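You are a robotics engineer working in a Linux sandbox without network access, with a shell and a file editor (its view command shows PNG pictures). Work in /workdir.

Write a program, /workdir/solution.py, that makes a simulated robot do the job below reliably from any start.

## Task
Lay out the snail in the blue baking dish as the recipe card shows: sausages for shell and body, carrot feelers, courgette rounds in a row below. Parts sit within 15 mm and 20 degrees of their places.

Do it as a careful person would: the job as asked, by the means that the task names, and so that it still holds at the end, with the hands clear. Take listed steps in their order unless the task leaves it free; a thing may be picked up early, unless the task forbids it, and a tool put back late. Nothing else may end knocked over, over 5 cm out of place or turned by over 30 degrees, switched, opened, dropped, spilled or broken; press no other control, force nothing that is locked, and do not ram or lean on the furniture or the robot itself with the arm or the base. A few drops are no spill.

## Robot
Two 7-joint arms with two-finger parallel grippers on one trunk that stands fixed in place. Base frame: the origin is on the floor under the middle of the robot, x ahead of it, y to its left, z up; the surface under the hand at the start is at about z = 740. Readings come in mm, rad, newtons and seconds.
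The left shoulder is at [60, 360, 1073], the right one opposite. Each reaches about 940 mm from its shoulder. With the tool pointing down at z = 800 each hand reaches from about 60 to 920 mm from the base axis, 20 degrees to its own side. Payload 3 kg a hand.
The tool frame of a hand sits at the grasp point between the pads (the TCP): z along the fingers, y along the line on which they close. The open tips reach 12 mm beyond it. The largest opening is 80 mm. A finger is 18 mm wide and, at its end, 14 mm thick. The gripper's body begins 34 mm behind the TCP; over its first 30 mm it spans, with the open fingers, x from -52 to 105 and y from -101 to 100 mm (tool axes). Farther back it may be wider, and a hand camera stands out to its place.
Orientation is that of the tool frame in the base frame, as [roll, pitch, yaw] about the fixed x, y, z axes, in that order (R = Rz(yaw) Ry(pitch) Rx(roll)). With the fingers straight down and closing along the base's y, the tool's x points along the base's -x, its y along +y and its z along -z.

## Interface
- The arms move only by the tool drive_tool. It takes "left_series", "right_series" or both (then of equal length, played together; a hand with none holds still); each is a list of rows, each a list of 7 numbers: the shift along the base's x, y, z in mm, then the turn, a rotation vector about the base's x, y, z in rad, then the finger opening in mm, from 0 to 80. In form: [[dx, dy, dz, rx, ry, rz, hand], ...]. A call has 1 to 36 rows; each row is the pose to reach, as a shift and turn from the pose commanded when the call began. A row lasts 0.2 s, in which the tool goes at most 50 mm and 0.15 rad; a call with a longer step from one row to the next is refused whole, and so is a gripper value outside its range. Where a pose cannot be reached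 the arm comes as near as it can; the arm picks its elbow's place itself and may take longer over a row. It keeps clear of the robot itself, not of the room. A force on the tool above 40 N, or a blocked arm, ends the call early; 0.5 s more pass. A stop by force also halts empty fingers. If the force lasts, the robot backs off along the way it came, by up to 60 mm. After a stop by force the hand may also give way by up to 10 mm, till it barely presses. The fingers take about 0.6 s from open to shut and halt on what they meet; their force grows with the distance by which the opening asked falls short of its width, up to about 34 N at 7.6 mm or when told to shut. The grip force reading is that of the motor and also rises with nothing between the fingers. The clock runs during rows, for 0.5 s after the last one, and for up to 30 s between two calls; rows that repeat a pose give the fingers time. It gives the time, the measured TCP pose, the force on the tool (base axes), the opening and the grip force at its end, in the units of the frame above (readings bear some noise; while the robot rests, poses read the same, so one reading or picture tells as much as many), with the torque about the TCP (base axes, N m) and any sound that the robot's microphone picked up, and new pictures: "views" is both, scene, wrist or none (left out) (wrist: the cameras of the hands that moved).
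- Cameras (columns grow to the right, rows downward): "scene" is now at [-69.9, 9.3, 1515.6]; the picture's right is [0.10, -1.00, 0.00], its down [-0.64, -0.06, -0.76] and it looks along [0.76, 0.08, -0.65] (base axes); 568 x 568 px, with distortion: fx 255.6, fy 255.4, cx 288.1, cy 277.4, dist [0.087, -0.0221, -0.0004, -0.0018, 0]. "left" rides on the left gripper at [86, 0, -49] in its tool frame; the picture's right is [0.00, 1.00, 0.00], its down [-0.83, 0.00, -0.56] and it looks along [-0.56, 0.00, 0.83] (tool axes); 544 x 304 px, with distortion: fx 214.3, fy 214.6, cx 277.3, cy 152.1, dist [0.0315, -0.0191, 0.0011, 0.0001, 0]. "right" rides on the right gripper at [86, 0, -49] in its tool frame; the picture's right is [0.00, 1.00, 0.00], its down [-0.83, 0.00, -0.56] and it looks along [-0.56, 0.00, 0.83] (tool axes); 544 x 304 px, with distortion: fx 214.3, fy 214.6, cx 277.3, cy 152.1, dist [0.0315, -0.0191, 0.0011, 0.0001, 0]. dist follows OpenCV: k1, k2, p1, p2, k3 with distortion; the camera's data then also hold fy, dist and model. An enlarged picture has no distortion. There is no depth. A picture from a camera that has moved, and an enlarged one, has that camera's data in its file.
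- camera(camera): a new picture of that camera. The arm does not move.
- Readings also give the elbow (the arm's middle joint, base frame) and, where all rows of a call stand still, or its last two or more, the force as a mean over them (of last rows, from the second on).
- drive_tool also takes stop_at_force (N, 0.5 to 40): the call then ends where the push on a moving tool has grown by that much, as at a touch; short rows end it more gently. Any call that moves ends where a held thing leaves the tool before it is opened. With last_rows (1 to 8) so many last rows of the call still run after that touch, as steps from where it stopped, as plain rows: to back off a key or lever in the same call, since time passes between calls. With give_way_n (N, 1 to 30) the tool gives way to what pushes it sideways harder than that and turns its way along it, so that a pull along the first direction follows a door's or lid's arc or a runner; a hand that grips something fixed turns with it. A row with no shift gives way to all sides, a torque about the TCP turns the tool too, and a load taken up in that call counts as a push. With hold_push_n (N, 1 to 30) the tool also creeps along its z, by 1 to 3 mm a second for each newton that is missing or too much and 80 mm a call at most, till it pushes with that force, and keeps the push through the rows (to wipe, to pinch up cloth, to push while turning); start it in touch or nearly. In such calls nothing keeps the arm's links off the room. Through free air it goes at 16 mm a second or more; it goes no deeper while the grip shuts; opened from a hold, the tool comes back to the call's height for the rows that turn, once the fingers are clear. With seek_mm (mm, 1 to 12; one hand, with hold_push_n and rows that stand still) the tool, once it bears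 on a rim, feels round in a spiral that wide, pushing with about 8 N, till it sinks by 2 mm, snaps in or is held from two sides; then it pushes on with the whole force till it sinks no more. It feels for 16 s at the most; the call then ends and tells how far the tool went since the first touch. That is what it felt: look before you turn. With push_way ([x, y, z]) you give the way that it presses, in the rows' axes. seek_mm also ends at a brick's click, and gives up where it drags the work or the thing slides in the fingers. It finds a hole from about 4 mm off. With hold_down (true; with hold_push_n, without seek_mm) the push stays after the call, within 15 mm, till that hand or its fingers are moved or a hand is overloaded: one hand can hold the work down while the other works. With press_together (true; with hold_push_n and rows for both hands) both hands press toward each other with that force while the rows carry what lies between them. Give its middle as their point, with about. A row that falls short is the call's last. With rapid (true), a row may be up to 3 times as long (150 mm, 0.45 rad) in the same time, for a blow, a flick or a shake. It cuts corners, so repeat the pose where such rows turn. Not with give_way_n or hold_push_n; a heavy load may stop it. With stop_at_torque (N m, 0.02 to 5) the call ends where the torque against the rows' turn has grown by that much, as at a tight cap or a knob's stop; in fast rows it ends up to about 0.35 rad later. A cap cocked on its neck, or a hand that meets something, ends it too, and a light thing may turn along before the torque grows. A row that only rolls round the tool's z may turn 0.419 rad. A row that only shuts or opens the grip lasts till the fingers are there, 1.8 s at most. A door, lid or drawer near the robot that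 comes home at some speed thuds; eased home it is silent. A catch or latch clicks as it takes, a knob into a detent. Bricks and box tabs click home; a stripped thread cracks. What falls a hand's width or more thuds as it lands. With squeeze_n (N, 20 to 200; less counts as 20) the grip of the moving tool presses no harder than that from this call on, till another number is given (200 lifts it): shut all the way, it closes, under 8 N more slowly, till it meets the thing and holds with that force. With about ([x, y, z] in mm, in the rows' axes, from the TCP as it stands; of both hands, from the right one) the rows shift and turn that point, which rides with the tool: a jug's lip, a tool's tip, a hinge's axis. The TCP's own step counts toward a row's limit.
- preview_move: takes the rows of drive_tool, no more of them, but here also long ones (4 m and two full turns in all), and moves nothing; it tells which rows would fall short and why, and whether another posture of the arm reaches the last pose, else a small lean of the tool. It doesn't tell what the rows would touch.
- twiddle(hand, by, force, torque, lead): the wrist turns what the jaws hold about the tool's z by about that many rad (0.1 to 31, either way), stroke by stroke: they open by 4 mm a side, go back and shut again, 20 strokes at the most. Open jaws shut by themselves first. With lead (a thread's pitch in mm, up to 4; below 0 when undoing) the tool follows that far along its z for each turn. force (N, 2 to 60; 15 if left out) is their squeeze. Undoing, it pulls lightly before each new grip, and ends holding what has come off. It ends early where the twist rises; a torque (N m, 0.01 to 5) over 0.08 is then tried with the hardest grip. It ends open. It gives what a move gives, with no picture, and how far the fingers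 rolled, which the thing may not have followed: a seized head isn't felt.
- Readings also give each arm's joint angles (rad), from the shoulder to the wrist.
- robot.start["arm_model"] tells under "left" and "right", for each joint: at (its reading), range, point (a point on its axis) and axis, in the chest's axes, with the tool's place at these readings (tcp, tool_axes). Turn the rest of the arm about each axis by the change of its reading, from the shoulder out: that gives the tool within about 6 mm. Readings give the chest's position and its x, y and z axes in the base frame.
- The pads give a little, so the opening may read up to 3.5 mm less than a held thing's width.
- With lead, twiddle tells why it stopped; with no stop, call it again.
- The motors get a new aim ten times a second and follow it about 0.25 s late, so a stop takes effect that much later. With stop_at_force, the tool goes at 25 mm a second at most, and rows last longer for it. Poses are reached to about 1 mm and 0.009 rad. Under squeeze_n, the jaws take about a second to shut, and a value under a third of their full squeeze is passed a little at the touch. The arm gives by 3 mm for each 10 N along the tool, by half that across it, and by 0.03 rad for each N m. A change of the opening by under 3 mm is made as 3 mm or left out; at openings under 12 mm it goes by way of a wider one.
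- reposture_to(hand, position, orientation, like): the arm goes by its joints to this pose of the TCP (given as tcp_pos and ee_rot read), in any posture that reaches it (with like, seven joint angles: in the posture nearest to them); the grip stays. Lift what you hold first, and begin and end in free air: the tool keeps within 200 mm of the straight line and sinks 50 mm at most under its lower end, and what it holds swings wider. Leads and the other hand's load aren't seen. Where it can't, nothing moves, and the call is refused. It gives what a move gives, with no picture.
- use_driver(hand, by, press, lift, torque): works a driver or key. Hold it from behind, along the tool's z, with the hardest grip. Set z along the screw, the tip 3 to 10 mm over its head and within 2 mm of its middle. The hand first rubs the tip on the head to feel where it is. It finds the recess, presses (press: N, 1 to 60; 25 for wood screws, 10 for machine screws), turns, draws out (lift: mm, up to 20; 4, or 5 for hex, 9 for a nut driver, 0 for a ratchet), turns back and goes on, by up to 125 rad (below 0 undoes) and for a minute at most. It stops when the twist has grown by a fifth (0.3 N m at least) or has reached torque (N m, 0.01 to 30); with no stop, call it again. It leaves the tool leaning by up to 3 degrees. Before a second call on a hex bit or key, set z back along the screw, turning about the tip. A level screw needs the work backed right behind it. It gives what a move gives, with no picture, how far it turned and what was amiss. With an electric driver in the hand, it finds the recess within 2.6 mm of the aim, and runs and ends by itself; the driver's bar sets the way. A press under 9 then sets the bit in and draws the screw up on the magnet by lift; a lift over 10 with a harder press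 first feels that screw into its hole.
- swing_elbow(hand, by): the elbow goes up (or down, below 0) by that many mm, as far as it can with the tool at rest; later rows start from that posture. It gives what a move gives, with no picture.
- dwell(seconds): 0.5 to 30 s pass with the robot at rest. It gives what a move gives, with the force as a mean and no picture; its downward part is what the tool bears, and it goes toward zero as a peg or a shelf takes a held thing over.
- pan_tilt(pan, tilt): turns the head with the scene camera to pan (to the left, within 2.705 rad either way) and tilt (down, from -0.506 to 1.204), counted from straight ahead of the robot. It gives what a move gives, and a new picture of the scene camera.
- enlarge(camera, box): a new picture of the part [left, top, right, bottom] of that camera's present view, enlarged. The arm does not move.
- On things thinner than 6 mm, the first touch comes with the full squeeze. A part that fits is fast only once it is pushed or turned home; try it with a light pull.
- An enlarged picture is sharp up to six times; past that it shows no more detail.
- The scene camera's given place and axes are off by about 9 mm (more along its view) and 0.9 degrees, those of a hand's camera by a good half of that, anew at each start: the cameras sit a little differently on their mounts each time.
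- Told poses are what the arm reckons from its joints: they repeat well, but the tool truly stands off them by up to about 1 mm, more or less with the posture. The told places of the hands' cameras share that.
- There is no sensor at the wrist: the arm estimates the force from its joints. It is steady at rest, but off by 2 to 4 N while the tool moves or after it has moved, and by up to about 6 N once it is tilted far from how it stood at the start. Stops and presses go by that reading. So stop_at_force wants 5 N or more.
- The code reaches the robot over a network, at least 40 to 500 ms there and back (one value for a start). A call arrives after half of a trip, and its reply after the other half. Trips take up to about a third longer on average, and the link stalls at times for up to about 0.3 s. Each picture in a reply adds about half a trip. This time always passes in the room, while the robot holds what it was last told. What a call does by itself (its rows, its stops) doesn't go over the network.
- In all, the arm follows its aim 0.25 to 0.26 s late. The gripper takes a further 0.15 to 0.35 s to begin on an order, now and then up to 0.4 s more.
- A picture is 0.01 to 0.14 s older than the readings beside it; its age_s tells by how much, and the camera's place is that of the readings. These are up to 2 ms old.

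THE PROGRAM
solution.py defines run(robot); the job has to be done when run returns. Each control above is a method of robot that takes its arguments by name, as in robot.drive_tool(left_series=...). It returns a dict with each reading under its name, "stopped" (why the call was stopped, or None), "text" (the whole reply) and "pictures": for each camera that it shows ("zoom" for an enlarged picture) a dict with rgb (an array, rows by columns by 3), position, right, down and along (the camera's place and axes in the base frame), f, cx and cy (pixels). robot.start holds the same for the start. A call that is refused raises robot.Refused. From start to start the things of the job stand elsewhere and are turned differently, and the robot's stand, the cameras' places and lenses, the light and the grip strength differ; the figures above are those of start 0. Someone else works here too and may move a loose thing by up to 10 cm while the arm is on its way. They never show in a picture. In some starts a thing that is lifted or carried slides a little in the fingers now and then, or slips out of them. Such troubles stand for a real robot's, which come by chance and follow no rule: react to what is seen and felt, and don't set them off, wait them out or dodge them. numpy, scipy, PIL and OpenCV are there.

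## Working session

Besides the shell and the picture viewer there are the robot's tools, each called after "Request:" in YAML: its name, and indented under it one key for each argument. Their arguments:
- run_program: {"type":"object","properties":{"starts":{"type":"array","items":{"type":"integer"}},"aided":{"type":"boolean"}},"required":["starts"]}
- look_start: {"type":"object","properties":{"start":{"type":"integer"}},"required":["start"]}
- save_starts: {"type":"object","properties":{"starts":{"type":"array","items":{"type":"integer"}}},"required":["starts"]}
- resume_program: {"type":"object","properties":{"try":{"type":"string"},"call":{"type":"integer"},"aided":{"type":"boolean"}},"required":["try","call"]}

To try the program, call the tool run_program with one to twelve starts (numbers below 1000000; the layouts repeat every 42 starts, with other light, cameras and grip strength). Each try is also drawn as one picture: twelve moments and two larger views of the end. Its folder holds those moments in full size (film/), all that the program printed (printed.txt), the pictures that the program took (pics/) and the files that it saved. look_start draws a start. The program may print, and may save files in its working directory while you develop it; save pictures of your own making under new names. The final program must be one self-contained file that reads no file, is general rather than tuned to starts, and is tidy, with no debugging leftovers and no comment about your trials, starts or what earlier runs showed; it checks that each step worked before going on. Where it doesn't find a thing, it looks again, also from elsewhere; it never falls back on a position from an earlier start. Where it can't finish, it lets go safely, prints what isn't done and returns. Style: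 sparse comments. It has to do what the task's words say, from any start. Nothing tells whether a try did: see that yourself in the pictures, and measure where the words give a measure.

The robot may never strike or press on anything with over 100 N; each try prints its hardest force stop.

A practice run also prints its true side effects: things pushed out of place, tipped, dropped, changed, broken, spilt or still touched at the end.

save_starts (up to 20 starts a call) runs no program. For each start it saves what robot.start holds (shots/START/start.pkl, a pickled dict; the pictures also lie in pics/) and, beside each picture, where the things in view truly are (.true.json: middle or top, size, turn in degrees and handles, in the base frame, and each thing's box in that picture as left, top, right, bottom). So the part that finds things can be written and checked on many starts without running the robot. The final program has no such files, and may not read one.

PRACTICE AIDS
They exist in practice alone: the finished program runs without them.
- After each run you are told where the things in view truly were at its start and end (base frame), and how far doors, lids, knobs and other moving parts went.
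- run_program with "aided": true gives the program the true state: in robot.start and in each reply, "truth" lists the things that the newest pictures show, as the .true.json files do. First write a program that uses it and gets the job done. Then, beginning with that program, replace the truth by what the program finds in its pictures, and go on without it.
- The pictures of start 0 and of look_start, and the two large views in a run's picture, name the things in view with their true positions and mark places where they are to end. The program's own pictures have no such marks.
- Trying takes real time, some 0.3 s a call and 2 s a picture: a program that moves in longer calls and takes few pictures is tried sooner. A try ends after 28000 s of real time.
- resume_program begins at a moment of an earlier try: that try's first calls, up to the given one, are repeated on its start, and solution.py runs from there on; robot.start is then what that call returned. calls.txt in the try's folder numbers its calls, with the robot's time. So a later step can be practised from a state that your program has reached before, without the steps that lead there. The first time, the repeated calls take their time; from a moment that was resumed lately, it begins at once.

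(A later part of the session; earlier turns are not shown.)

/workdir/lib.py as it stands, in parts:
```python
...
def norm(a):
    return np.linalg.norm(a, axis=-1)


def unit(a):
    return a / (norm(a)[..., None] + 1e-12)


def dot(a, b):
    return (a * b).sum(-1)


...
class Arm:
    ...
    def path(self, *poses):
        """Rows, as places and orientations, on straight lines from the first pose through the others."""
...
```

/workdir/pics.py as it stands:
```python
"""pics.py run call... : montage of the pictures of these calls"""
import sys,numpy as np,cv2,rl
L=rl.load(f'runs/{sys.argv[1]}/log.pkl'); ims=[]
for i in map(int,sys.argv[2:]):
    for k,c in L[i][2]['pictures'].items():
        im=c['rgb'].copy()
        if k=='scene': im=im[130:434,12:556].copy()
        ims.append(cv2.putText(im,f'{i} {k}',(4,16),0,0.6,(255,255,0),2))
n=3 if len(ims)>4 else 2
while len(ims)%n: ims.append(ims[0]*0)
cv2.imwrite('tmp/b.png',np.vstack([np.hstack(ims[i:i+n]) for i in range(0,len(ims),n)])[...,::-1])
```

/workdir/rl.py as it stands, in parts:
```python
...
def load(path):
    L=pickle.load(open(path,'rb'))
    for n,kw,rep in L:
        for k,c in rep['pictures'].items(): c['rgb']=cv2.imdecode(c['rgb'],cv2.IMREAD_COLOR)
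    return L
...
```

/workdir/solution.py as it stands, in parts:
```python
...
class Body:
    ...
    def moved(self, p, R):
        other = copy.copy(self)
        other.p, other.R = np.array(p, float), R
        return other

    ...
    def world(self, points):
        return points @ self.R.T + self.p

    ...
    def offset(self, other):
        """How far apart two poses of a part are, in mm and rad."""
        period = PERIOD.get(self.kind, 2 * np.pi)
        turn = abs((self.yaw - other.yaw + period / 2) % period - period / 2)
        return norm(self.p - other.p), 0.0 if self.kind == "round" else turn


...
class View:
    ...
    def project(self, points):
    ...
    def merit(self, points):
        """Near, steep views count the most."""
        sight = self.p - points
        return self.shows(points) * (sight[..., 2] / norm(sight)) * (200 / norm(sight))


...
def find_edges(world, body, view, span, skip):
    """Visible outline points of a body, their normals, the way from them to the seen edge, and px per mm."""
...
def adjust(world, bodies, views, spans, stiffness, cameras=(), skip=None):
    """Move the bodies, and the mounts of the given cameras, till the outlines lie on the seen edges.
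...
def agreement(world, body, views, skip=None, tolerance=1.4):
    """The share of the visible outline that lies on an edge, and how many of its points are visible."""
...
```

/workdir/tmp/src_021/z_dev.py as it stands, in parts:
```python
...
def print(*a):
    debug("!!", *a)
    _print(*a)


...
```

```bash
cd /workdir && cat src/b_vision.py
```

```text
# ---------------------------------------------------------------- vision

class Camera:
    """A camera's white point, and its mounting error as a shift and turn in its own axes."""

    def __init__(self):
        self.white, self.shift, self.turn = np.zeros(3), np.zeros(3), np.zeros(3)


class View:
    def __init__(self, picture, camera, tool=None):
        self.camera, self.rgb, self.scores = camera, picture["rgb"], {}
        u, _, vt = np.linalg.svd(np.array([picture["right"], picture["down"], picture["along"]], float))
        self.told_R, self.told_p = u @ vt, np.array(picture["position"], float)
        self.f = np.array([picture["f"], picture.get("fy", picture["f"])])
        self.centre = np.array([picture["cx"], picture["cy"]])
        self.lens = np.array(picture.get("dist", np.zeros(5)), float)
        self.tool, self.mask = tool, None

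    @property
    def p(self):
        return self.told_p + self.camera.shift @ self.told_R

    @property
    def R(self):
        return self.told_R @ rot(self.camera.turn @ self.told_R).T

    def project(self, points):
        q = (points - self.p) @ self.R.T
        x, y = (q[..., k] / np.maximum(q[..., 2], 1e-3) for k in (0, 1))
        r2 = np.minimum(x * x + y * y, 2.6)
        k1, k2, p1, p2, k3 = self.lens
        gain = 1 + r2 * (k1 + r2 * (k2 + r2 * k3))
        x, y = x * gain + 2 * p1 * x * y + p2 * (r2 + 2 * x * x), y * gain + p1 * (r2 + 2 * y * y) + 2 * p2 * x * y
        return np.clip(np.stack([x, y], -1) * self.f + self.centre, -5000, 5000)

    def shows(self, points):
        """Whether the points fall in the picture, clear of the fingers."""
        if self.mask is None:
            self.mask = np.zeros(self.rgb.shape[:2], np.uint8)
            self.mask[3:-3, 3:-3] = 1
            if self.tool:
                p, R, opening = self.tool
                for finger in np.split(finger_points(opening), 2):
                    root = finger[finger[:, 2] < 0]
                    for piece in (finger[finger[:, 2] > -4] - 1.5 * UP, np.vstack([root, root * (1, 1, 0) - 34 * UP])):
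                        hull = cv2.convexHull(np.int32(self.project(piece @ R.T + p)))
                        cv2.fillPoly(self.mask, [hull], 0)
                        cv2.polylines(self.mask, [hull], True, 0, 6)
        pixels = np.int32(np.clip(self.project(points) + 0.5, 0, np.array(self.mask.shape[::-1]) - 1))
        return self.mask[pixels[..., 1], pixels[..., 0]] > 0

    def log_colour(self):
        return np.log(cv2.GaussianBlur(self.rgb.astype(np.float32), (0, 0), 0.8) + 8)

    def score(self, colour, points):
        """How much the picture has that colour at the points, from 0 to 1."""
        if colour not in self.scores:
            red, green, blue = np.moveaxis(self.log_colour() - self.camera.white, -1, 0)
            u, v = red - green, green - blue
            greenness = np.minimum(v - 1.4 * u, v - 0.85 * u)
            wood = greenness[(u > 0.06) & (u < 0.3)]
            wood = np.clip(np.percentile(wood, 85), 0.01, 0.09) if len(wood) > 3000 else 0.01
            value = {"meat": (u - 0.65 * v - 0.05) / 0.15, "red": (u - 0.14) / 0.24,
                     "orange": np.minimum((u + v - 0.45) / 0.36, (v - 0.7 * u - 0.01) / 0.14),
                     "green": np.minimum(greenness - wood - 0.02, 0.25 - u) / 0.11,
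                     "blue": -(u + v + 0.05) / 0.24, "white": 1.25 - (u + v) / 0.28}[colour]
            self.scores[colour] = np.clip(value, 0, 1).astype(np.float32)
        pixels = self.project(points)
        return map_coordinates(self.scores[colour], [pixels[..., 1], pixels[..., 0]], order=1, mode="nearest")

    def merit(self, points):
        """Near, steep views count the most."""
        sight = self.p - points
        return self.shows(points) * (sight[..., 2] / norm(sight)) * (200 / norm(sight))


def balance_white(world, views):
    grid = np.array([(x, side * y, 6.0) for x in range(-150, 151, 15) for y in range(250, 411, 15) for side in (1, -1)])
    points = world.board.world(grid)
    for camera in {view.camera for view in views}:
        samples = []
        for view in (view for view in views if view.camera is camera):
            pixels = np.int32(view.project(points[view.shows(points) & ~world.hidden(view.p, points)]))
            samples.append(view.log_colour()[pixels[:, 1], pixels[:, 0]])
            view.scores = {}
        samples = np.vstack(samples)
        camera.white = np.median(samples - samples[:, 1:2], 0)


def overlapped(world, view, points, colour, skip):
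    """Whether another part covers the points in the view, or joins them in the same colour."""
    result = np.zeros(len(points), bool)
    eye = view.p
    sight, depth = unit(points - eye), norm(points - eye)
    for part in world.others(skip):
        if norm(np.cross(part.p - eye, sight)).min(initial=99) < 60:
            beads = part.world(part.shape.beads) - eye
            along = sight @ beads.T
            near = dot(beads, beads) - along ** 2 < (part.shape.bead_radius + 1.0) ** 2
            alike = (part.shape.colour == "green") == (colour == "green")
            result |= (near & ((along < depth[:, None] + 5) | alike)).any(1)
    return result


def find_edges(world, body, view, span, skip):
    """Visible outline points of a body, their normals, the way from them to the seen edge, and px per mm."""
    eye = view.p
    points, normals = body.shape.outline(body.local(eye))
    points, normals = body.world(points), normals @ body.R.T
    shown = view.shows(points) & view.shows(points + normals) & ~world.hidden(eye, points + 0.6 * UP)
    points, normals = points[shown], normals[shown]
    shown = ~overlapped(world, view, points, body.shape.colour, skip)
    points, normals = points[shown], normals[shown]
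    scale = norm(view.project(points + normals) - view.project(points))
    if not len(points):
        return points, normals, scale, scale
    pitch = np.maximum(0.5 / scale, 0.3)
    count = int(span / np.median(pitch)) + 8
    steps = np.arange(-count, count + 1)
    colour = "red" if body.kind == "carrot" else body.shape.colour
    profile = view.score(colour, points[:, None] + (pitch[:, None] * steps)[..., None] * normals[:, None])
    smooth = uniform_filter1d(profile, 5, axis=1)
    drop = smooth[:, :-9] - smooth[:, 9:]
    above, below = profile[:, 4:-5], profile[:, 5:-4]
    valid = (above >= 0.5) & (below < 0.5) & (drop > 0.4)
    way = pitch[:, None] * (steps[4:-5] + (above - 0.5) / np.maximum(above - below, 1e-6))
    pick = np.arange(len(points)), np.where(valid, drop - 0.4 * abs(way) / span, -9).argmax(1)
    return points, normals, np.where(valid[pick], way[pick], np.nan), scale


def adjust(world, bodies, views, spans, stiffness, cameras=(), skip=None):
    """Move the bodies, and the mounts of the given cameras, till the outlines lie on the seen edges.

    stiffness(body) weighs a body's shift and turn away from the pose that it had before, and its blur in px."""
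    anchors = [(body.p.copy(), body.R, stiffness(body)) for body in bodies]
    size = 7 * len(bodies) + 6 * len(cameras)
    for span in spans:
        rows, ways, prior, pull = [], [], np.zeros((size, size)), np.zeros(size)
        for i, body in enumerate(bodies):
            k = 7 * i
            p, R, weight = anchors[i]
            prior[k:k + 7, k:k + 7] = weight
            pull[k:k + 7] = weight @ np.r_[p - body.p, rotvec(R @ body.R.T), 0]
            for view in views:
                points, normals, way, scale = find_edges(world, body, view, span, skip or body)
                seen = ~np.isnan(way)
                points, normals, scale = points[seen], normals[seen], np.minimum(scale[seen], 2.0)
                row = np.zeros((len(points), size))
                row[:, k:k + 7] = np.c_[normals, np.cross(points - body.p, normals), 1 / scale]
                if view.camera in cameras:
                    j = 7 * len(bodies) + 6 * cameras.index(view.camera)
                    row[:, j:j + 6] = -np.c_[normals @ view.told_R.T, np.cross(points - view.p, normals) @ view.told_R.T]
                rows.append(row * scale[:, None])
                ways.append(way[seen] * scale)
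        for i, camera in enumerate(cameras):
            j = 7 * len(bodies) + 6 * i
            weight = np.array([5, 5, 12, 0.012, 0.012, 0.012]) ** -2.0
            prior[j:j + 6, j:j + 6], pull[j:j + 6] = np.diag(weight), -weight * np.r_[camera.shift, camera.turn]
        rows, ways, step = np.vstack(rows), np.concatenate(ways), np.zeros(size)
        for width in (0.6 * span, 0.3 * span, 0.25 * span):
            weighted = rows.T / (1 + ((ways - rows @ step) / width) ** 2)
            step = np.linalg.solve(weighted @ rows + prior, weighted @ ways + pull)
        for i, body in enumerate(bodies):
            body.p, body.R = body.p + step[7 * i:7 * i + 3], rot(step[7 * i + 3:7 * i + 6]) @ body.R
        for i, camera in enumerate(cameras):
            change = step[7 * len(bodies) + 6 * i:][:6]
            camera.shift, camera.turn = camera.shift + change[:3], camera.turn + change[3:]


def leeway(*sigmas):
    return np.diag(np.array(sigmas, float) ** -2)


def sliding(body):
    return leeway(20, 20, 0.01, 1e-4, 1e-4, 0.5, 0.35)


def floating(body):
    return leeway(20, 20, 8, 0.4, 0.4, 0.5, 0.35)


def agreement(world, body, views, skip=None, tolerance=1.4):
    """The share of the visible outline that lies on an edge, and how many of its points are visible."""
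    hits = total = 0
    for view in views:
        _, _, way, scale = find_edges(world, body, view, tolerance + 2.1, skip or body)
        seen = ~np.isnan(way)
        swell = np.clip(np.median(way[seen]), 0, 1.5) if seen.any() else 0
        miss = np.where(seen, way - swell, 99) / np.maximum(1.6 / scale, tolerance)
        hits, total = hits + (1 / (1 + miss ** 4)).sum(), total + len(way)
    return hits / max(total, 1), total


def best_views(body, views, count=4, least=0.12):
    merit = [view.merit(body.world(body.shape.beads)).mean() for view in views]
    return [views[i] for i in np.argsort(merit)[::-1][:count] if merit[i] > least]


def laid_flat(world, body):
    flat = body.moved(body.p, rot(swing(body.R[:, 2], UP)) @ body.R)
    flat.p[2], flat.flat = world.level(body.p) + body.shape.half_height, True
    return flat


def rocked(flat):
    """A gently bent sausage also stays on its back, with its ends in the air."""
    return flat.moved(flat.p + np.sqrt(0.5) * flat.shape.bulge * UP, flat.R @ rot([-np.pi / 4, 0, 0]))


def fit(world, guess, views, spans, skip):
    """The pose near the guess that the views show, taken as flat where that fits as well; and its agreement."""
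    free = guess.moved(guess.p, guess.R)
    free.views, free.flat = views, False
    adjust(world, [free], views, spans, floating, skip=skip)
    free.face_up()
    options = [(free, 0.0)]
    flat = laid_flat(world, free)
    for body in [flat, rocked(flat)] if flat.shape.rocks else [flat]:
        if abs(body.p[2] - free.p[2]) < 6:
            adjust(world, [body], views, (4, 3, 2), sliding, skip=skip)
            skin = body.world(body.shape.skin)
            level = np.ptp(world.level(body.p + 1.1 * (skin - body.p))) == 0
            alone = level and world.part_distance(skin, skip).min() > -2
            if world.fixed_distance(skin).min() > -2.5:
                options.append((body, (0.2 if alone else 0.06) - 0.02 * (body is not flat)))
    best = guess, 0.0, 0.0
    for body, bonus in options:
        quality, total = agreement(world, body, views, skip)
        skin = body.world(body.shape.skin)
        rests = world.fixed_distance(skin).min() > -6 and world.distance(skin, skip).min() < 6
        if rests and total >= 20 and (body.tilt < 1.2 or body.kind == "round") and quality + bonus > best[2]:
            best = body, quality, quality + bonus
    return best[:2]


def adopt(part, found):
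    part.p, part.R, part.flat, part.views, part.known = found.p, found.R, found.flat, found.views, True


def template_guesses(world, kind, blob, grid):
    """Flat poses of that kind which cover the blob of the top-down map best."""
    shape, cell = SHAPES[kind], norm(grid[0, 1] - grid[0, 0])
    span = np.arange(-30, 31) * cell
    patch = np.stack([*np.meshgrid(span, span, indexing="ij"), np.zeros((61, 61))], -1)
    found = []
    for yaw in [0.0] if kind == "round" else np.arange(0, PERIOD.get(kind, 2 * np.pi), np.pi / 12):
        distance = shape.distance(patch @ rot_z(yaw))
        inside, ring = distance < 0, (distance > 2) & (distance < 9)
        match = cv2.filter2D(blob, -1, np.float32(inside / inside.sum() - 0.7 * ring / ring.sum()),
                             borderType=cv2.BORDER_CONSTANT)
        at = np.unravel_index(match.argmax(), match.shape)
        found.append((match[at], laid_flat(world, Body(kind, grid[at], rot_z(world.board.yaw + yaw)))))
    found.sort(key=lambda pair: -pair[0])
    guesses = []
    for match, guess in found:
        if match > max(0.3, found[0][0] - 0.25) and all(guess.offset(other)[1] > 1 for other in guesses):
            guesses.append(guess)
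    return guesses[:2]


def detect(world, views):
    """Look in the views for the parts whose places aren't known."""
    xs, ys = np.meshgrid(np.arange(-340, 300, 2.0), np.arange(-590, 590, 2.0), indexing="ij")
    grid = world.board.world(np.stack([xs, ys, 0 * xs + 14], -1))
    points = grid.reshape(-1, 3)
    weights = [(view.merit(points) * ~world.hidden(view.p, points)) ** 6 for view in views]
    for colour in ("green", "orange", "meat"):
        if all(part.known for part in world.parts if part.shape.colour == colour):
            continue
        chart = sum(w * view.score(colour, points) for w, view in zip(weights, views)) / (sum(weights) + 1e-5)
        chart = np.float32(chart.reshape(xs.shape))
        chart = np.maximum(chart, binary_fill_holes(chart > 0.45) * np.float32(0.8 if colour == "green" else 0))
        tried = {}
        while True:
            missing = {part.kind: part for part in world.parts if not part.known and part.shape.colour == colour}
            for part in world.others():
                near = norm(grid - part.p) < 70
                chart[near] *= part.distance(grid[near] * (1, 1, 0) + part.p[2] * UP) > 3
            solid = cv2.morphologyEx(np.uint8(chart > 0.45), cv2.MORPH_OPEN, np.ones((4, 4)))
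            count, labels, stats, _ = cv2.connectedComponentsWithStats(solid)
            options = []
            for i in (i for i in range(1, count) if 50 < stats[i, 4] < 3000):
                left, top, width, height, _ = stats[i]
                box = np.s_[max(top - 12, 0):top + height + 12, max(left - 12, 0):left + width + 12]
                for kind in missing:
                    key = (kind, *stats[i])
                    if key not in tried:
                        tried[key] = fit_blob(world, kind, chart[box] * (labels[box] == i), grid[box], views)
                    found, quality = tried[key]
                    if quality > 0.6:
                        inside = labels[box] == i
                        distance = found.distance(grid[box] * (1, 1, 0) + found.p[2] * UP)
                        if inside[distance < 0].sum() > 0.5 * (distance < 0).sum():
                            options.append((quality + 0.5 * (distance[inside] < 4).mean(), key))
            if not options:
                break
            key = max(options)[1]
            adopt(missing[key[0]], tried[key][0])
            tried[key] = None, 0


def fit_blob(world, kind, blob, grid, views):
    best = None, 0.0
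    for leans in ([(0, 0)], [(0.7, 0), (-0.7, 0)] + [(0, 0.7), (0, -0.7), (1.5, 0), (0, 1.5)] * (kind == "round")):
        for guess in template_guesses(world, kind, blob, grid):
            chosen = best_views(guess, views)
            for lean in leans if chosen else ():
                start = guess.moved(guess.p, guess.R @ rot([*lean, 0]))
                best = max(best, fit(world, start, chosen, (12, 9, 6, 4, 3, 2), start), key=lambda pair: pair[1])
        if not 0.4 < best[1] < 0.85:
            break
    return best


def track(world, part, views):
    """Confirm or correct a part's pose by new views; False if they show that it isn't there."""
    views = best_views(part, views, least=0.45)
    if agreement(world, part, views)[1] < 18:
        return True
    trial = part.moved(part.p, part.R)
    adjust(world, [trial], views, (9, 6, 4, 3, 2), sliding, skip=part)
    shift, turn = trial.offset(part)
    quality = agreement(world, trial, views, part)[0]
    if quality > 0.55 and shift < 2.5 and turn < 0.07 and part.views:
        part.views = views + best_views(part, part.views, max(4 - len(views), 0))
        adjust(world, [part], part.views, (3, 2), sliding if part.flat else floating)
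    elif quality > 0.7 and part.flat and world.level(trial.p) == world.level(part.p):
        trial.views = views
        adopt(part, trial)
    else:
        rough = agreement(world, part, views, tolerance=3)[0]
        return shift < 3.5 and turn < 0.15 and rough > (0.55 if part.views else 0.75)
    return True


def review(world, views):
    """Bring the parts up to date with new views."""
    for part in world.others():
        part.known = track(world, part, views)
    for part in world.parts:
        if not part.known and best_views(part, views):
            found, quality = fit(world, part, best_views(part, views), (12, 9, 6, 4, 3, 2), part)
            if quality > 0.75:
                adopt(part, found)
    if len(world.others()) < len(world.parts):
        detect(world, views)


def beyond_noise(values, noise):
    return values ** 5 / (values ** 4 + np.array(noise) ** 4)


def fit_held(world, part, view):
    """Correct the pose of a part between the fingers where the view clearly shows that it has slid."""
    p, R, _ = view.tool
    pivot, to_tool = p + 5 * R[:, 2], np.eye(7)
    to_tool[:3, :3], to_tool[:3, 3:6], to_tool[3:6, 3:6] = R.T, np.cross(pivot - part.p, R.T), R.T
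    stiffness = to_tool.T @ leeway(1.5, 0.6, 1.5, 0.15, 0.1, 0.1, 1.5) @ to_tool
    quality, total = agreement(world, part, [view])
    best, found = max(quality + 0.25, 0.55), None
    for slide, pitch in [(0, 0)] + [(0, 0.35), (0, -0.35), (10, 0), (-10, 0)] * bool(quality < 0.35 and total >= 15):
        turn = rot(pitch * R[:, 1])
        trial = part.moved(pivot + turn @ (part.p - pivot) + slide * R[:, 0], turn @ part.R)
        adjust(world, [trial], [view], (9, 6, 4, 3, 2), lambda body: stiffness, skip=part)
        quality, total = agreement(world, trial, [view], part)
        if total >= 10 and quality > best:
            best, found = quality + 0.15, trial
    if found:
        sight = unit(pivot - view.p)
        axes = np.column_stack([sight, R[:, 1], np.cross(sight, R[:, 1])])
        shift = axes @ beyond_noise((found.world(part.local(pivot)) - pivot) @ axes, (12, 2, 2))
        turn = R @ beyond_noise(rotvec(found.R @ part.R.T) @ R, (0.2, 0.1, 0.14))
        part.p, part.R = pivot + shift + rot(turn) @ (part.p - pivot), rot(turn) @ part.R
    return bool(found)


def spot_dish(view):
    """The dish's rough place (x, y, yaw) in a view from the head, or None."""
    xs, ys = np.meshgrid(np.arange(300, 1100, 4.0), np.arange(-600, 600, 4.0), indexing="ij")
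    grid = np.stack([xs, ys, 0 * xs + (FLOOR_Z + RIM_Z) / 2], -1)
    colour = view.log_colour()
    pixels = view.project(grid)
    blue = map_coordinates(colour[..., 2] - colour[..., 0], [pixels[..., 1], pixels[..., 0]], order=1)
    for threshold in (0.26, 0.2, 0.34, 0.14, 0.42, 0.08):
        mask = cv2.morphologyEx(np.uint8(blue > threshold), cv2.MORPH_CLOSE, np.ones((3, 3)))
        mask = cv2.morphologyEx(np.uint8(binary_fill_holes(mask)), cv2.MORPH_OPEN, np.ones((7, 7)))
        for contour in cv2.findContours(mask, cv2.RETR_EXTERNAL, cv2.CHAIN_APPROX_NONE)[0]:
            (x, y), (a, b), angle = cv2.minAreaRect(np.float32(grid[contour[:, 0, 1], contour[:, 0, 0], :2]))
            area = 16 * cv2.contourArea(cv2.convexHull(contour))
            if 245 < min(a, b) < 320 and 360 < max(a, b) < 425 and area > 0.85 * a * b:
                return x, y, wrap(2 * np.radians(angle + (90 if a > b else 0))) / 2
    return None


def dish_stands(world, views):
    quality, total = agreement(world, world.dish, views, tolerance=4.5)
    return total < 15 or quality > 0.45


def contents_stand(world, view):
    """Whether the view shows parts in the dish, and where they were."""
    inside = [part for part in world.others() if world.level(part.p) == FLOOR_Z]
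    seen = np.reshape([agreement(world, part, [view], tolerance=3) for part in inside], (-1, 2))
    return seen[:, 0] @ seen[:, 1] > max(0.6 * seen[:, 1].sum(), 30)


def calibrate(world, views):
    """Fit the dish, the board and the cameras' mounts to the views."""
    cameras = list(dict.fromkeys(view.camera for view in views))
    balance_white(world, views)
    adjust(world, [world.dish], views, (30, 20, 12), sliding)
    adjust(world, [world.dish], views, (20, 12, 8, 5, 3, 2), sliding, cameras)
    world.board = world.board.moved(world.dish.p * (1, 1, 0) + (BOARD_Z - 6) * UP, world.dish.R)
    for view in views:
        view.mask = None
    balance_white(world, views)
    adjust(world, [world.board], views, (20, 10, 5, 3), sliding)


def refine(world, views):
    """Fit the mounts once more, to the parts that lie flat as well."""
    cameras = list(dict.fromkeys(view.camera for view in views))
    flat = [part for part in world.others() if part.flat]
    adjust(world, [world.dish, world.board] + flat, views, (3, 2, 2), sliding, cameras)
    for part in world.others():
        adopt(part, fit(world, part, part.views, (3, 2), part)[0])
```

```bash
cd /workdir && cat rl.py | head -30; cat src/z_dev.py | head -60; python - <<'E'
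import pickle
s=pickle.load(open('shots/0/start.pkl','rb')) if __import__('os').path.exists('shots/0/start.pkl') else None
import numpy as np
if s:
    m=s['arm_model']['left']
    print(m if not isinstance(m,dict) else {k:(v if k!='joints' else '') for k,v in m.items()})
    for j in (m.get('joints') or []): print(j)
E
```

```text
import pickle,sys,cv2,numpy as np
def load(path):
    L=pickle.load(open(path,'rb'))
    for n,kw,rep in L:
        for k,c in rep['pictures'].items(): c['rgb']=cv2.imdecode(c['rgb'],cv2.IMREAD_COLOR)
    return L
if __name__=='__main__':
    np.set_printoptions(suppress=True,precision=2,linewidth=200)
    L=load(sys.argv[1]); a=int(sys.argv[2]) if len(sys.argv)>2 else 0; b=int(sys.argv[3]) if len(sys.argv)>3 else 9999
    for i,(n,kw,rep) in list(enumerate(L))[a:b]:
        h='left' if 'left_series' in kw else 'right' if 'right_series' in kw else None
        if h:
            S=np.array(kw[h+'_series'])
            print(i,h,len(S),S[-1],{k:v for k,v in kw.items() if 'series' not in k and v!='none'},rep[h+'_tcp_pos'],rep[h+'_ee_rot'],rep[h+'_opening'],rep['stopped'] or '', *( [rep[h+'_joint angles']] if '-j' in sys.argv else []))
        else: print(i,n,kw)


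# ---- dev recorder
import pickle as _pk, time as _time, traceback as _tb
np.set_printoptions(suppress=True, precision=1, linewidth=200)
_lines, _recs = [], []


def debug(*a):
    _lines.append(f"[{len(_recs[-1].log) - 1 if _recs else 0}] " + " ".join(str(x) for x in a))


_print = print


def print(*a):
    debug("!!", *a)
    _print(*a)


class _Rec:
    def __init__(s, robot):
        s.r, s.start, s.Refused, s.log = robot, robot.start, robot.Refused, []
        s.keep("start", {}, robot.start)

    def keep(s, name, kw, rep):
        rep = dict(rep)
        rep["pictures"] = {k: dict(c, rgb=cv2.imencode(".png", c["rgb"])[1]) for k, c in (rep.get("pictures") or {}).items()}
        s.log.append((name, kw, rep))

    def __getattr__(s, name):
        def call(**kw):
            rep = getattr(s.r, name)(**kw)
            s.keep(name, kw, rep)
            return rep
        return call


_run = run


def run(robot):
    rec = _Rec(robot)
    _recs.append(rec)
    del _lines[:]
    t0, c0 = _time.time(), _time.process_time()
    try:
        _run(rec)
    except Exception:
        print(_tb.format_exc())
    finally:
        debug(f"real {_time.time() - t0:.0f} s, cpu {_time.process_time() - c0:.0f} s")
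        _pk.dump(rec.log, open("log.pkl", "wb"))
        open("debug.txt", "w").write("\n".join(_lines) + "\n")
{'at': [0.13125, 0.00576, 0.08255, 2.24083, -0.00541, 0.8964, 0.21101], 'range': [[-2.86234, 2.86234], [-1.72788, 1.72788], [-2.86234, 2.86234], [0.10472, 3.03687], [-2.86234, 2.86234], [-0.57596, 3.12414], [-3.64774, 2.07694]], 'point': [[60.0, 360.0, 0.0], [60.0, 360.0, 0.0], [61.8, 359.8, 316.0], [142.4, 342.3, 315.5], [485.6, 267.7, 139.7], [485.6, 267.7, 139.7], [571.5, 249.1, 32.6]], 'axis': [[0.0, 0.0, -1.0], [0.1309, 0.9914, 0.0], [-0.0058, 0.0008, -1.0], [0.2121, 0.9772, -0.0005], [-0.7624, 0.1658, 0.6255], [0.2154, 0.9765, 0.0037], [0.0006, -0.0039, 1.0]], 'slides': [False, False, False, False, False, False, False], 'tcp': [571.4, 249.5, -67.4], 'tool_axes': [[-1.0, 0.0061, 0.0006], [0.0061, 1.0, 0.0039], [-0.0006, 0.0039, -1.0]]}
```

```bash
cd /workdir && export OMP_NUM_THREADS=1 && cat > t_sing.py <<'E'
import pickle,glob,numpy as np
from scipy.spatial.transform import Rotation
rows=[]
for f in sorted(glob.glob('runs/02[0134]_*/log.pkl')):
    L=pickle.load(open(f,'rb'))
    for i,(n,kw,rep) in enumerate(L):
        for h,s in (('left',1),('right',-1)):
            if h+'_series' in kw:
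                rows.append((f[5:-8],i,s,np.array(rep[h+'_tcp_pos']),Rotation.from_euler('xyz',rep[h+'_ee_rot']).as_matrix(),np.array(rep[h+'_joint angles']),np.array(rep['chest position']),np.array(rep[h+'_elbow'])))
pickle.dump(rows,open('tmp/joints.pkl','wb'))
E
python t_sing.py; python - <<'E'
import pickle,numpy as np,collections
rows=pickle.load(open('/workdir/tmp/joints.pkl','rb'))
J=np.array([r[5] for r in rows]); print(len(rows),len({r[0] for r in rows}))
np.set_printoptions(suppress=True,precision=2,linewidth=200)
for k in range(7): print(k+1,np.percentile(J[:,k],[0,0.1,1,50,99,99.9,100]))
ev=collections.defaultdict(list)
for r in rows:
    if abs(r[5][4])>1.5: ev[r[0],r[2]].append((r[1],round(r[5][4],1),round(r[5][5],2)))
for k,v in ev.items(): print(k,len(v),v[:3],v[-1])
E
```

```text
5300 25
1 [-2.81 -2.64 -2.27  0.01  0.79  1.1   1.54]
2 [-1.73 -1.72 -1.14  0.75  1.38  1.57  1.59]
3 [-1.4  -1.18 -0.53  0.3   2.33  2.47  2.52]
4 [0.55 0.65 0.78 1.68 2.63 2.74 2.81]
5 [-2.85 -2.65 -1.36 -0.24  1.03  2.22  2.29]
6 [-0.57 -0.46 -0.06  0.87  1.35  1.44  1.69]
7 [-3.65 -3.64 -3.19 -0.56  1.42  1.61  2.06]
('020_start15', 1) 3 [(131, np.float64(-1.7), np.float64(0.24)), (132, np.float64(-1.9), np.float64(0.29)), (133, np.float64(-2.0), np.float64(0.29))] (133, np.float64(-2.0), np.float64(0.29))
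('020_start15', -1) 2 [(160, np.float64(-1.6), np.float64(0.12)), (161, np.float64(-1.6), np.float64(0.12))] (161, np.float64(-1.6), np.float64(0.12))
('020_start16', 1) 2 [(145, np.float64(1.6), np.float64(0.32)), (146, np.float64(1.6), np.float64(0.32))] (146, np.float64(1.6), np.float64(0.32))
('020_start18', 1) 6 [(105, np.float64(-2.3), np.float64(0.38)), (106, np.float64(-2.4), np.float64(0.41)), (107, np.float64(-2.4), np.float64(0.42))] (111, np.float64(-1.5), np.float64(0.05))
('020_start5', 1) 3 [(140, np.float64(-1.5), np.float64(0.16)), (141, np.float64(-1.8), np.float64(0.22)), (142, np.float64(-1.8), np.float64(0.22))] (142, np.float64(-1.8), np.float64(0.22))
('020_start7', 1) 14 [(112, np.float64(1.5), np.float64(0.55)), (113, np.float64(1.5), np.float64(0.59)), (114, np.float64(1.7), np.float64(0.61))] (125, np.float64(2.1), np.float64(1.42))
('021_start43', 1) 3 [(104, np.float64(-2.7), np.float64(0.31)), (105, np.float64(-2.7), np.float64(0.38)), (106, np.float64(-2.7), np.float64(0.38))] (106, np.float64(-2.7), np.float64(0.38))
('021_start49', -1) 4 [(328, np.float64(-1.6), np.float64(0.93)), (329, np.float64(-1.6), np.float64(0.88)), (330, np.float64(-1.6), np.float64(0.88))] (331, np.float64(-1.5), np.float64(0.93))
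('021_start54', -1) 2 [(21, np.float64(-1.6), np.float64(0.06)), (22, np.float64(-1.6), np.float64(0.06))] (22, np.float64(-1.6), np.float64(0.06))
('021_start55', -1) 3 [(20, np.float64(-1.6), np.float64(0.38)), (21, np.float64(-1.7), np.float64(0.37)), (22, np.float64(-1.7), np.float64(0.37))] (22, np.float64(-1.7), np.float64(0.37))
('023_start49', -1) 2 [(129, np.float64(-1.5), np.float64(0.91)), (130, np.float64(-1.5), np.float64(0.91))] (130, np.float64(-1.5), np.float64(0.91))
('024_start60', -1) 2 [(67, np.float64(-1.5), np.float64(-0.02)), (68, np.float64(-1.5), np.float64(-0.02))] (68, np.float64(-1.5), np.float64(-0.02))
('024_start91', 1) 9 [(111, np.float64(-2.1), np.float64(-0.05)), (112, np.float64(-2.4), np.float64(-0.01)), (113, np.float64(-2.5), np.float64(0.09))] (119, np.float64(-2.8), np.float64(-0.57))
('024_start96', -1) 2 [(21, np.float64(-1.6), np.float64(0.1)), (22, np.float64(-1.6), np.float64(0.1))] (22, np.float64(-1.6), np.float64(0.1))
('024_start97', -1) 3 [(20, np.float64(-1.6), np.float64(0.34)), (21, np.float64(-1.7), np.float64(0.34)), (22, np.float64(-1.7), np.float64(0.33))] (22, np.float64(-1.7), np.float64(0.33))
```

```bash
cd /workdir && export OMP_NUM_THREADS=1 && cat > t_sing2.py <<'E'
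import pickle,numpy as np
from lib import *
rows=pickle.load(open('tmp/joints.pkl','rb'))
np.set_printoptions(suppress=True,precision=2,linewidth=200)
def bend(sh,p,R):
    way=p-207*R[...,2]-sh
    out=unit(way*(1,1,0))
    reach=norm(way*(1,1,0))-80
    # forearm's angle from straight down
    d=np.hypot(reach,way[...,2])
    fore=np.arctan2(reach,-way[...,2])-np.arccos(np.clip((d*d+392.8**2-326.6**2)/(2*d*392.8),-1,1))+0.21
    return fore-np.arctan2(dot(R[...,2],out),-R[...,2,2])
X=[]
for n,i,s,p,R,J,ch,el in rows:
    X.append((bend(ch+(60,360*s,0),p,R),J[5]*np.cos(J[4]),abs(J[4]),p[2],abs(J[2])))
X=np.array(X)
ok=X[:,4]<0.7
print('err',np.percentile((X[:,0]-X[:,1])[ok],[1,10,50,90,99]))
for a,b in zip([-1,-0.2,-0.1,0,0.1,0.2,0.3,0.5],[-0.2,-0.1,0,0.1,0.2,0.3,0.5,3]):
    m=(X[:,0]>=a)&(X[:,0]<b); print(a,b,m.sum(),(X[m,2]>1.5).sum(),(X[m,2]>2.2).sum())
for k,(r,x) in enumerate(zip(rows,X)):
    if x[2]>2.2: print(r[0],r[1],x)
E
python t_sing2.py
```

```text
err [0.36 0.43 0.45 0.51 0.62]
-1 -0.2 2 2 2
-0.2 -0.1 3 3 3
-0.1 0 2 1 1
0 0.1 2 2 2
0.1 0.2 11 6 4
0.2 0.3 34 23 7
0.3 0.5 131 13 0
0.5 3 5115 10 4
020_start18 105 [ -0.09  -0.25   2.3  800.9    0.17]
020_start18 106 [ -0.17  -0.3    2.39 760.4    0.17]
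020_start18 107 [ -0.17  -0.3    2.39 760.5    0.17]
020_start7 116 [  0.27  -0.86   2.22 830.3    1.73]
020_start7 117 [  0.27  -0.86   2.22 830.1    1.73]
020_start7 118 [  0.28  -0.86   2.22 830.1    1.73]
020_start7 119 [  0.27  -0.86   2.22 830.     1.73]
020_start7 120 [  0.27  -0.85   2.22 830.     1.73]
020_start7 121 [  0.27  -0.85   2.22 830.     1.73]
020_start7 122 [  0.27  -0.85   2.22 830.     1.73]
020_start7 123 [  0.18  -0.87   2.29 791.     1.83]
020_start7 124 [  0.18  -0.87   2.29 791.1    1.83]
021_start43 104 [ -0.17  -0.28   2.66 802.7    0.72]
021_start43 105 [ -0.23  -0.33   2.65 761.5    0.63]
021_start43 106 [ -0.23  -0.33   2.65 761.7    0.64]
024_start91 112 [  0.14   0.01   2.42 819.3    0.53]
024_start91 113 [  0.02  -0.08   2.52 768.4    0.58]
024_start91 114 [  0.01  -0.08   2.52 768.4    0.57]
024_start91 115 [  0.17   0.03   2.43 835.7    0.55]
024_start91 116 [  0.66   0.5    2.63 859.9    0.35]
024_start91 117 [  0.68   0.54   2.85 860.3    0.17]
024_start91 118 [  0.69   0.55   2.84 863.8    0.18]
024_start91 119 [  0.69   0.55   2.84 871.5    0.19]
```

```bash
cd /workdir && export OMP_NUM_THREADS=1 && python pics.py runs/024_start97 78 84 90 && cat pics.py && python rl.py runs/024_start97/log.pkl 76 92 | cut -c1-200
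```

```text
Traceback (most recent call last):
  File "/workdir/pics.py", line 3, in <module>
    L=rl.load(f'runs/{sys.argv[1]}/log.pkl'); ims=[]
  File "/workdir/rl.py", line 3, in load
    L=pickle.load(open(path,'rb'))
                  ~~~~^^^^^^^^^^^
FileNotFoundError: [Errno 2] No such file or directory: 'runs/runs/024_start97/log.pkl'
```

View /workdir/tmp/b.png

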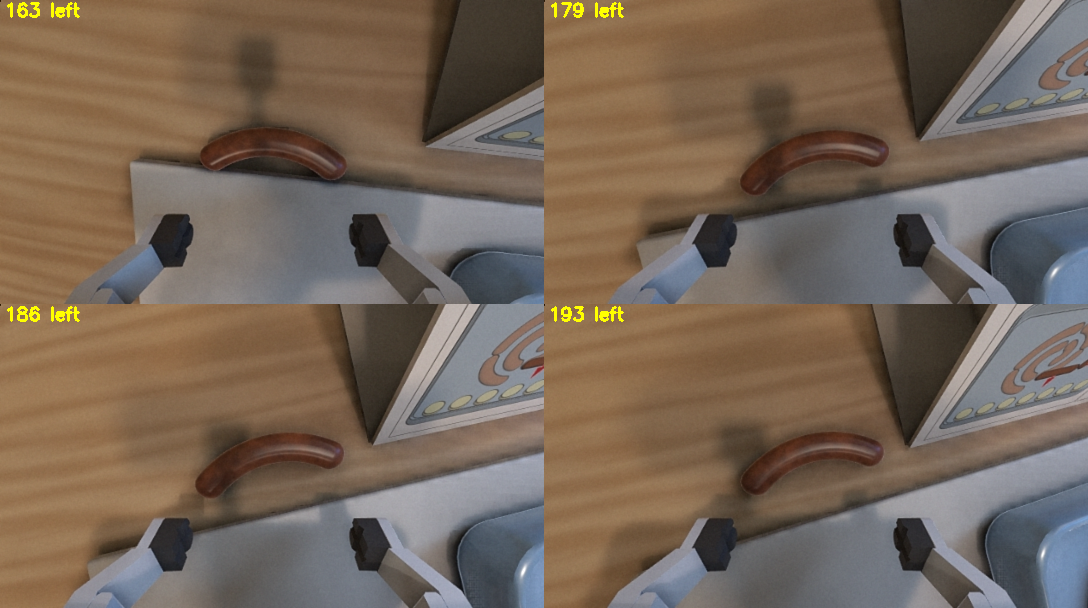

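```bash
cd /workdir && export OMP_NUM_THREADS=1 && python pics.py 024_start97 78 84 90 && python rl.py runs/024_start97/log.pkl 76 92 | cut -c1-200
```

```text
76 right 4 [ 0.05  5.51 71.39  0.    0.    0.   50.73] {'views': 'wrist'} [611.1, -123.5, 841.6] [-3.14, -0.168, -1.565] 50.4 
77 right 17 [ -21.21 -436.6   168.34    0.14   -0.13   -1.57   50.73] {} [589.9, -560.9, 1009.8] [3.14, 0.002, -3.14] 50.4 
78 left 24 [  21.93 -704.71 -193.33    0.19    0.2    -1.51   50.  ] {'views': 'wrist'} [611.8, -145.0, 817.0] [3.14, -0.243, 1.62] 50.2 
79 left 24 [-21.85 704.73 193.26  -0.19  -0.19   1.51  50.  ] {} [590.1, 560.6, 1010.0] [-3.14, 0.002, -3.14] 50.2 
80 right 14 [ 156.68  386.32 -129.94   -0.      0.     -0.64   50.73] {'views': 'wrist'} [746.5, -173.7, 880.0] [-3.14, 0.002, 2.51] 50.4 
81 right 12 [ 0.04 -0.08 50.    0.    0.    1.2  50.73] {'views': 'wrist'} [747.3, -174.5, 929.4] [-3.141, 0.002, -2.576] 50.4 
82 right 12 [ -0.2    0.16 -49.82  -0.     0.     1.2   50.73] {'views': 'wrist'} [746.9, -174.3, 880.3] [-3.14, 0.002, -1.377] 50.4 
83 right 18 [-156.72 -385.94  129.91   -0.      0.     -1.76   50.73] {} [589.2, -559.8, 1010.6] [3.14, -0.002, 3.138] 50.4 
84 left 24 [  19.64 -705.12 -193.36    0.2     0.19   -1.65   50.  ] {'views': 'wrist'} [609.9, -145.1, 817.1] [-3.138, -0.25, 1.48] 50.2 
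85 left 24 [-19.74 704.99 193.23  -0.2   -0.19   1.65  50.  ] {} [590.2, 560.4, 1009.4] [3.141, 0.0, 3.14] 50.2 
86 right 14 [ 157.32  385.7  -130.18   -0.     -0.     -0.63   50.73] {'views': 'wrist'} [747.3, -173.9, 879.9] [-3.138, -0.002, 2.505] 50.4 
87 right 12 [-0.07 -0.1  50.03  0.   -0.    1.2  50.73] {'views': 'wrist'} [746.8, -174.1, 930.1] [3.14, 0.002, -2.574] 50.4 
88 right 12 [  0.08  -0.04 -50.03  -0.    -0.     1.2   50.73] {'views': 'wrist'} [747.3, -173.7, 880.4] [-3.141, -0.005, -1.38] 50.4 
89 right 18 [-157.14 -385.92  129.88    0.     -0.     -1.76   50.73] {} [590.1, -560.4, 1010.1] [3.14, 0.002, -3.14] 50.4 
90 left 24 [  21.76 -705.18 -193.18    0.18    0.2    -1.48   50.  ] {'views': 'wrist'} [611.8, -145.2, 816.6] [3.141, -0.246, 1.651] 50.2 
91 left 3 [ -0.9   11.94 -48.5   -0.     0.     0.    50.  ] {'stop_at_force': 8} [610.8, -133.2, 767.8] [3.141, -0.246, 1.651] 50.2 
```

View /workdir/tmp/b.png

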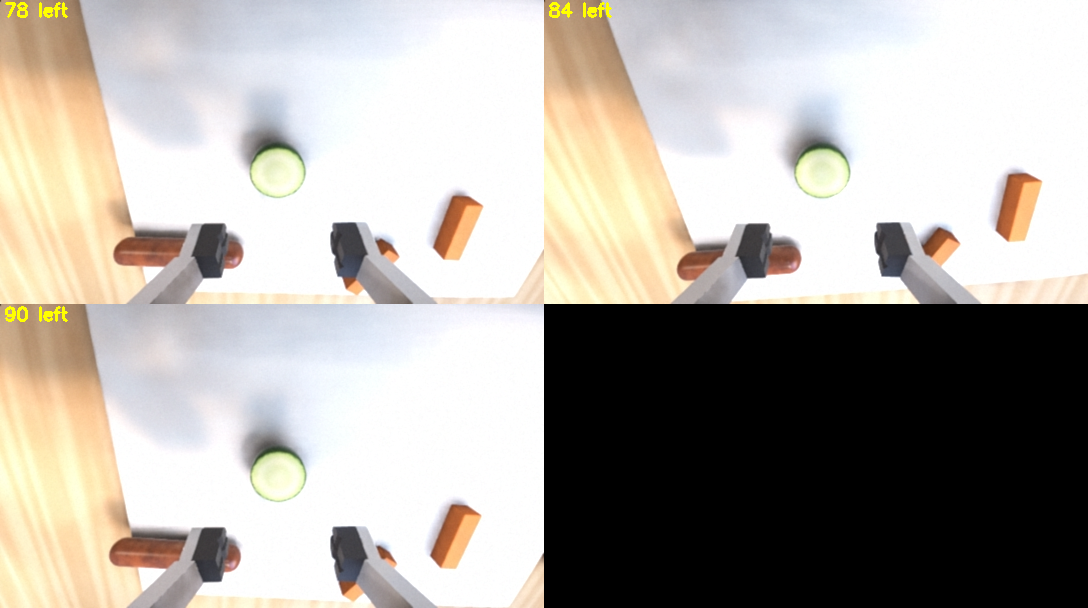

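```bash
cd /workdir && cat replay.py; cat t_a.py | head -40
```

```text
"""Replay a log against the current solution; when the log ends or diverges, a kinematic stand-in without pictures stops the run."""
import sys, rl, numpy as np, solution as S
class End(BaseException): pass
class Refused(Exception): pass
class Robot:
    Refused=Refused
    def __init__(s,path,loose=False): s.L=rl.load(path); s.start=s.L[0][2]; s.i=0; s.loose=loose; s.log=[0]
    def __getattr__(s,name):
        def call(**kw):
            s.i+=1
            if s.i>=len(s.L): raise End('log ended')
            n,k,rep=s.L[s.i]
            if n!=name or set(k)!=set(kw): raise End(f'diverged at {s.i}: {n} {list(k)} vs {name} {list(kw)}')
            for key in k:
                if 'series' in key and not s.loose and abs(np.array(k[key][-1])-kw[key][-1]).max()>3: raise End(f'diverged at {s.i}: {np.array(k[key][-1])} vs {np.array(kw[key][-1])}')
            s.log.append(0)
            return rep
        return call
def replay(path,stop=None,loose=False):
    r=Robot(path,loose)
    if stop: r.L=r.L[:stop+1]
    S._recs.append(r); del S._lines[:]
    job=S.Job(r)
    try: job.work()
    except End as e: print(e)
    return job
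if __name__=='__main__':
    job=replay(sys.argv[1],int(sys.argv[2]) if len(sys.argv)>2 else None)
    print('\n'.join(S._lines[-30:]))
import sys,os; sys.path.insert(0,os.path.dirname(sys.argv[1]))
import replay, pickle, numpy as np, solution as S, vis, rl, sys
views=[]
old=S.Arm.see
def see(self,reply=None):
    v=old(self,reply); v.i=self.robot.i; views.append(v); return v
S.Arm.see=see
job=replay.replay(sys.argv[1],int(sys.argv[2]))
for v in views: v.scores={}
job.robot=None
for a in job.arms: a.robot=None
pickle.dump((job,views),open(sys.argv[3],'wb'))
```

```bash
cd /workdir && export OMP_NUM_THREADS=1 && python t_a.py runs/024_start97/log.pkl 78 tmp/s97.pkl && cat > t_y.py <<'E'
import pickle,numpy as np,cv2
import solution as S
job,views=pickle.load(open('tmp/s97.pkl','rb')); w=job.world; v=views[-1]; print(v.i, v.camera.white, v.camera.shift, v.camera.turn)
part=min(w.parts,key=lambda p:S.norm(p.p-(746,-174,758)))
print(part.p,part.flat,len(part.views),v.merit(part.world(part.shape.beads)).mean())
print('agree',S.agreement(w,part,[v]),S.agreement(w,part,[v],tolerance=3))
pts,n,way,sc=S.find_edges(w,part,v,5,part); print(way,sc.mean())
t=part.moved(part.p,part.R); S.adjust(w,[t],[v],(9,6,4,3,2),S.sliding,skip=part); print(t.offset(part),t.p,S.agreement(w,t,[v],part))
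pts2,n2,way,sc=S.find_edges(w,t,v,5,part); print(way)
im=cv2.resize(v.rgb[...,::-1].copy(),None,fx=8,fy=8,interpolation=cv2.INTER_CUBIC)
for q in v.project(pts): cv2.circle(im,tuple(np.int32(q*8+4)),3,(255,0,0),-1)
for q in v.project(pts2): cv2.circle(im,tuple(np.int32(q*8+4)),3,(0,160,0),-1)
cv2.imwrite('tmp/b.png',im[175*8:275*8,410*8:510*8])
E
python t_y.py
```

```text
Trouble: something has moved.
log ended
78 [ 0.  0. -0.] [-1.2 -2.  -2.6] [-0.  0.  0.]
[ 746.6 -174.   758.5] True 4 0.5483110978510722
agree (np.float64(0.39710650084856813), 38) (np.float64(0.5390809409348933), 38)
[-1.5 -4.9  nan  nan  nan  nan  nan  nan  nan  nan  nan  nan  nan  nan -4.   nan -1.7 -4.2  0.6  0.4  0.4  0.3  0.1  0.1  0.  -0.2 -0.2 -0.4 -1.5 -3.3 -1.6 -1.5 -0.6 -2.6 -0.6 -2.5 -0.5 -2.8] 1.686802148202294
(np.float64(2.1680971273091623), np.float64(0.04062591324714693)) [ 746.4 -176.1  758.5] (np.float64(0.4934596791832889), 38)
[-3.6 -5.5  nan  nan  nan  nan  nan  nan  nan  nan  nan  nan  nan  nan  nan -2.3 -0.9 -0.6 -0.2 -0.2 -0.1 -0.1 -0.1  0.1  0.  -0.   0.  -0.1 -3.6 -0.6  0.3  0.5 -1.8 -0.3 -1.7 -0.3 -1.9 -0.5]
```

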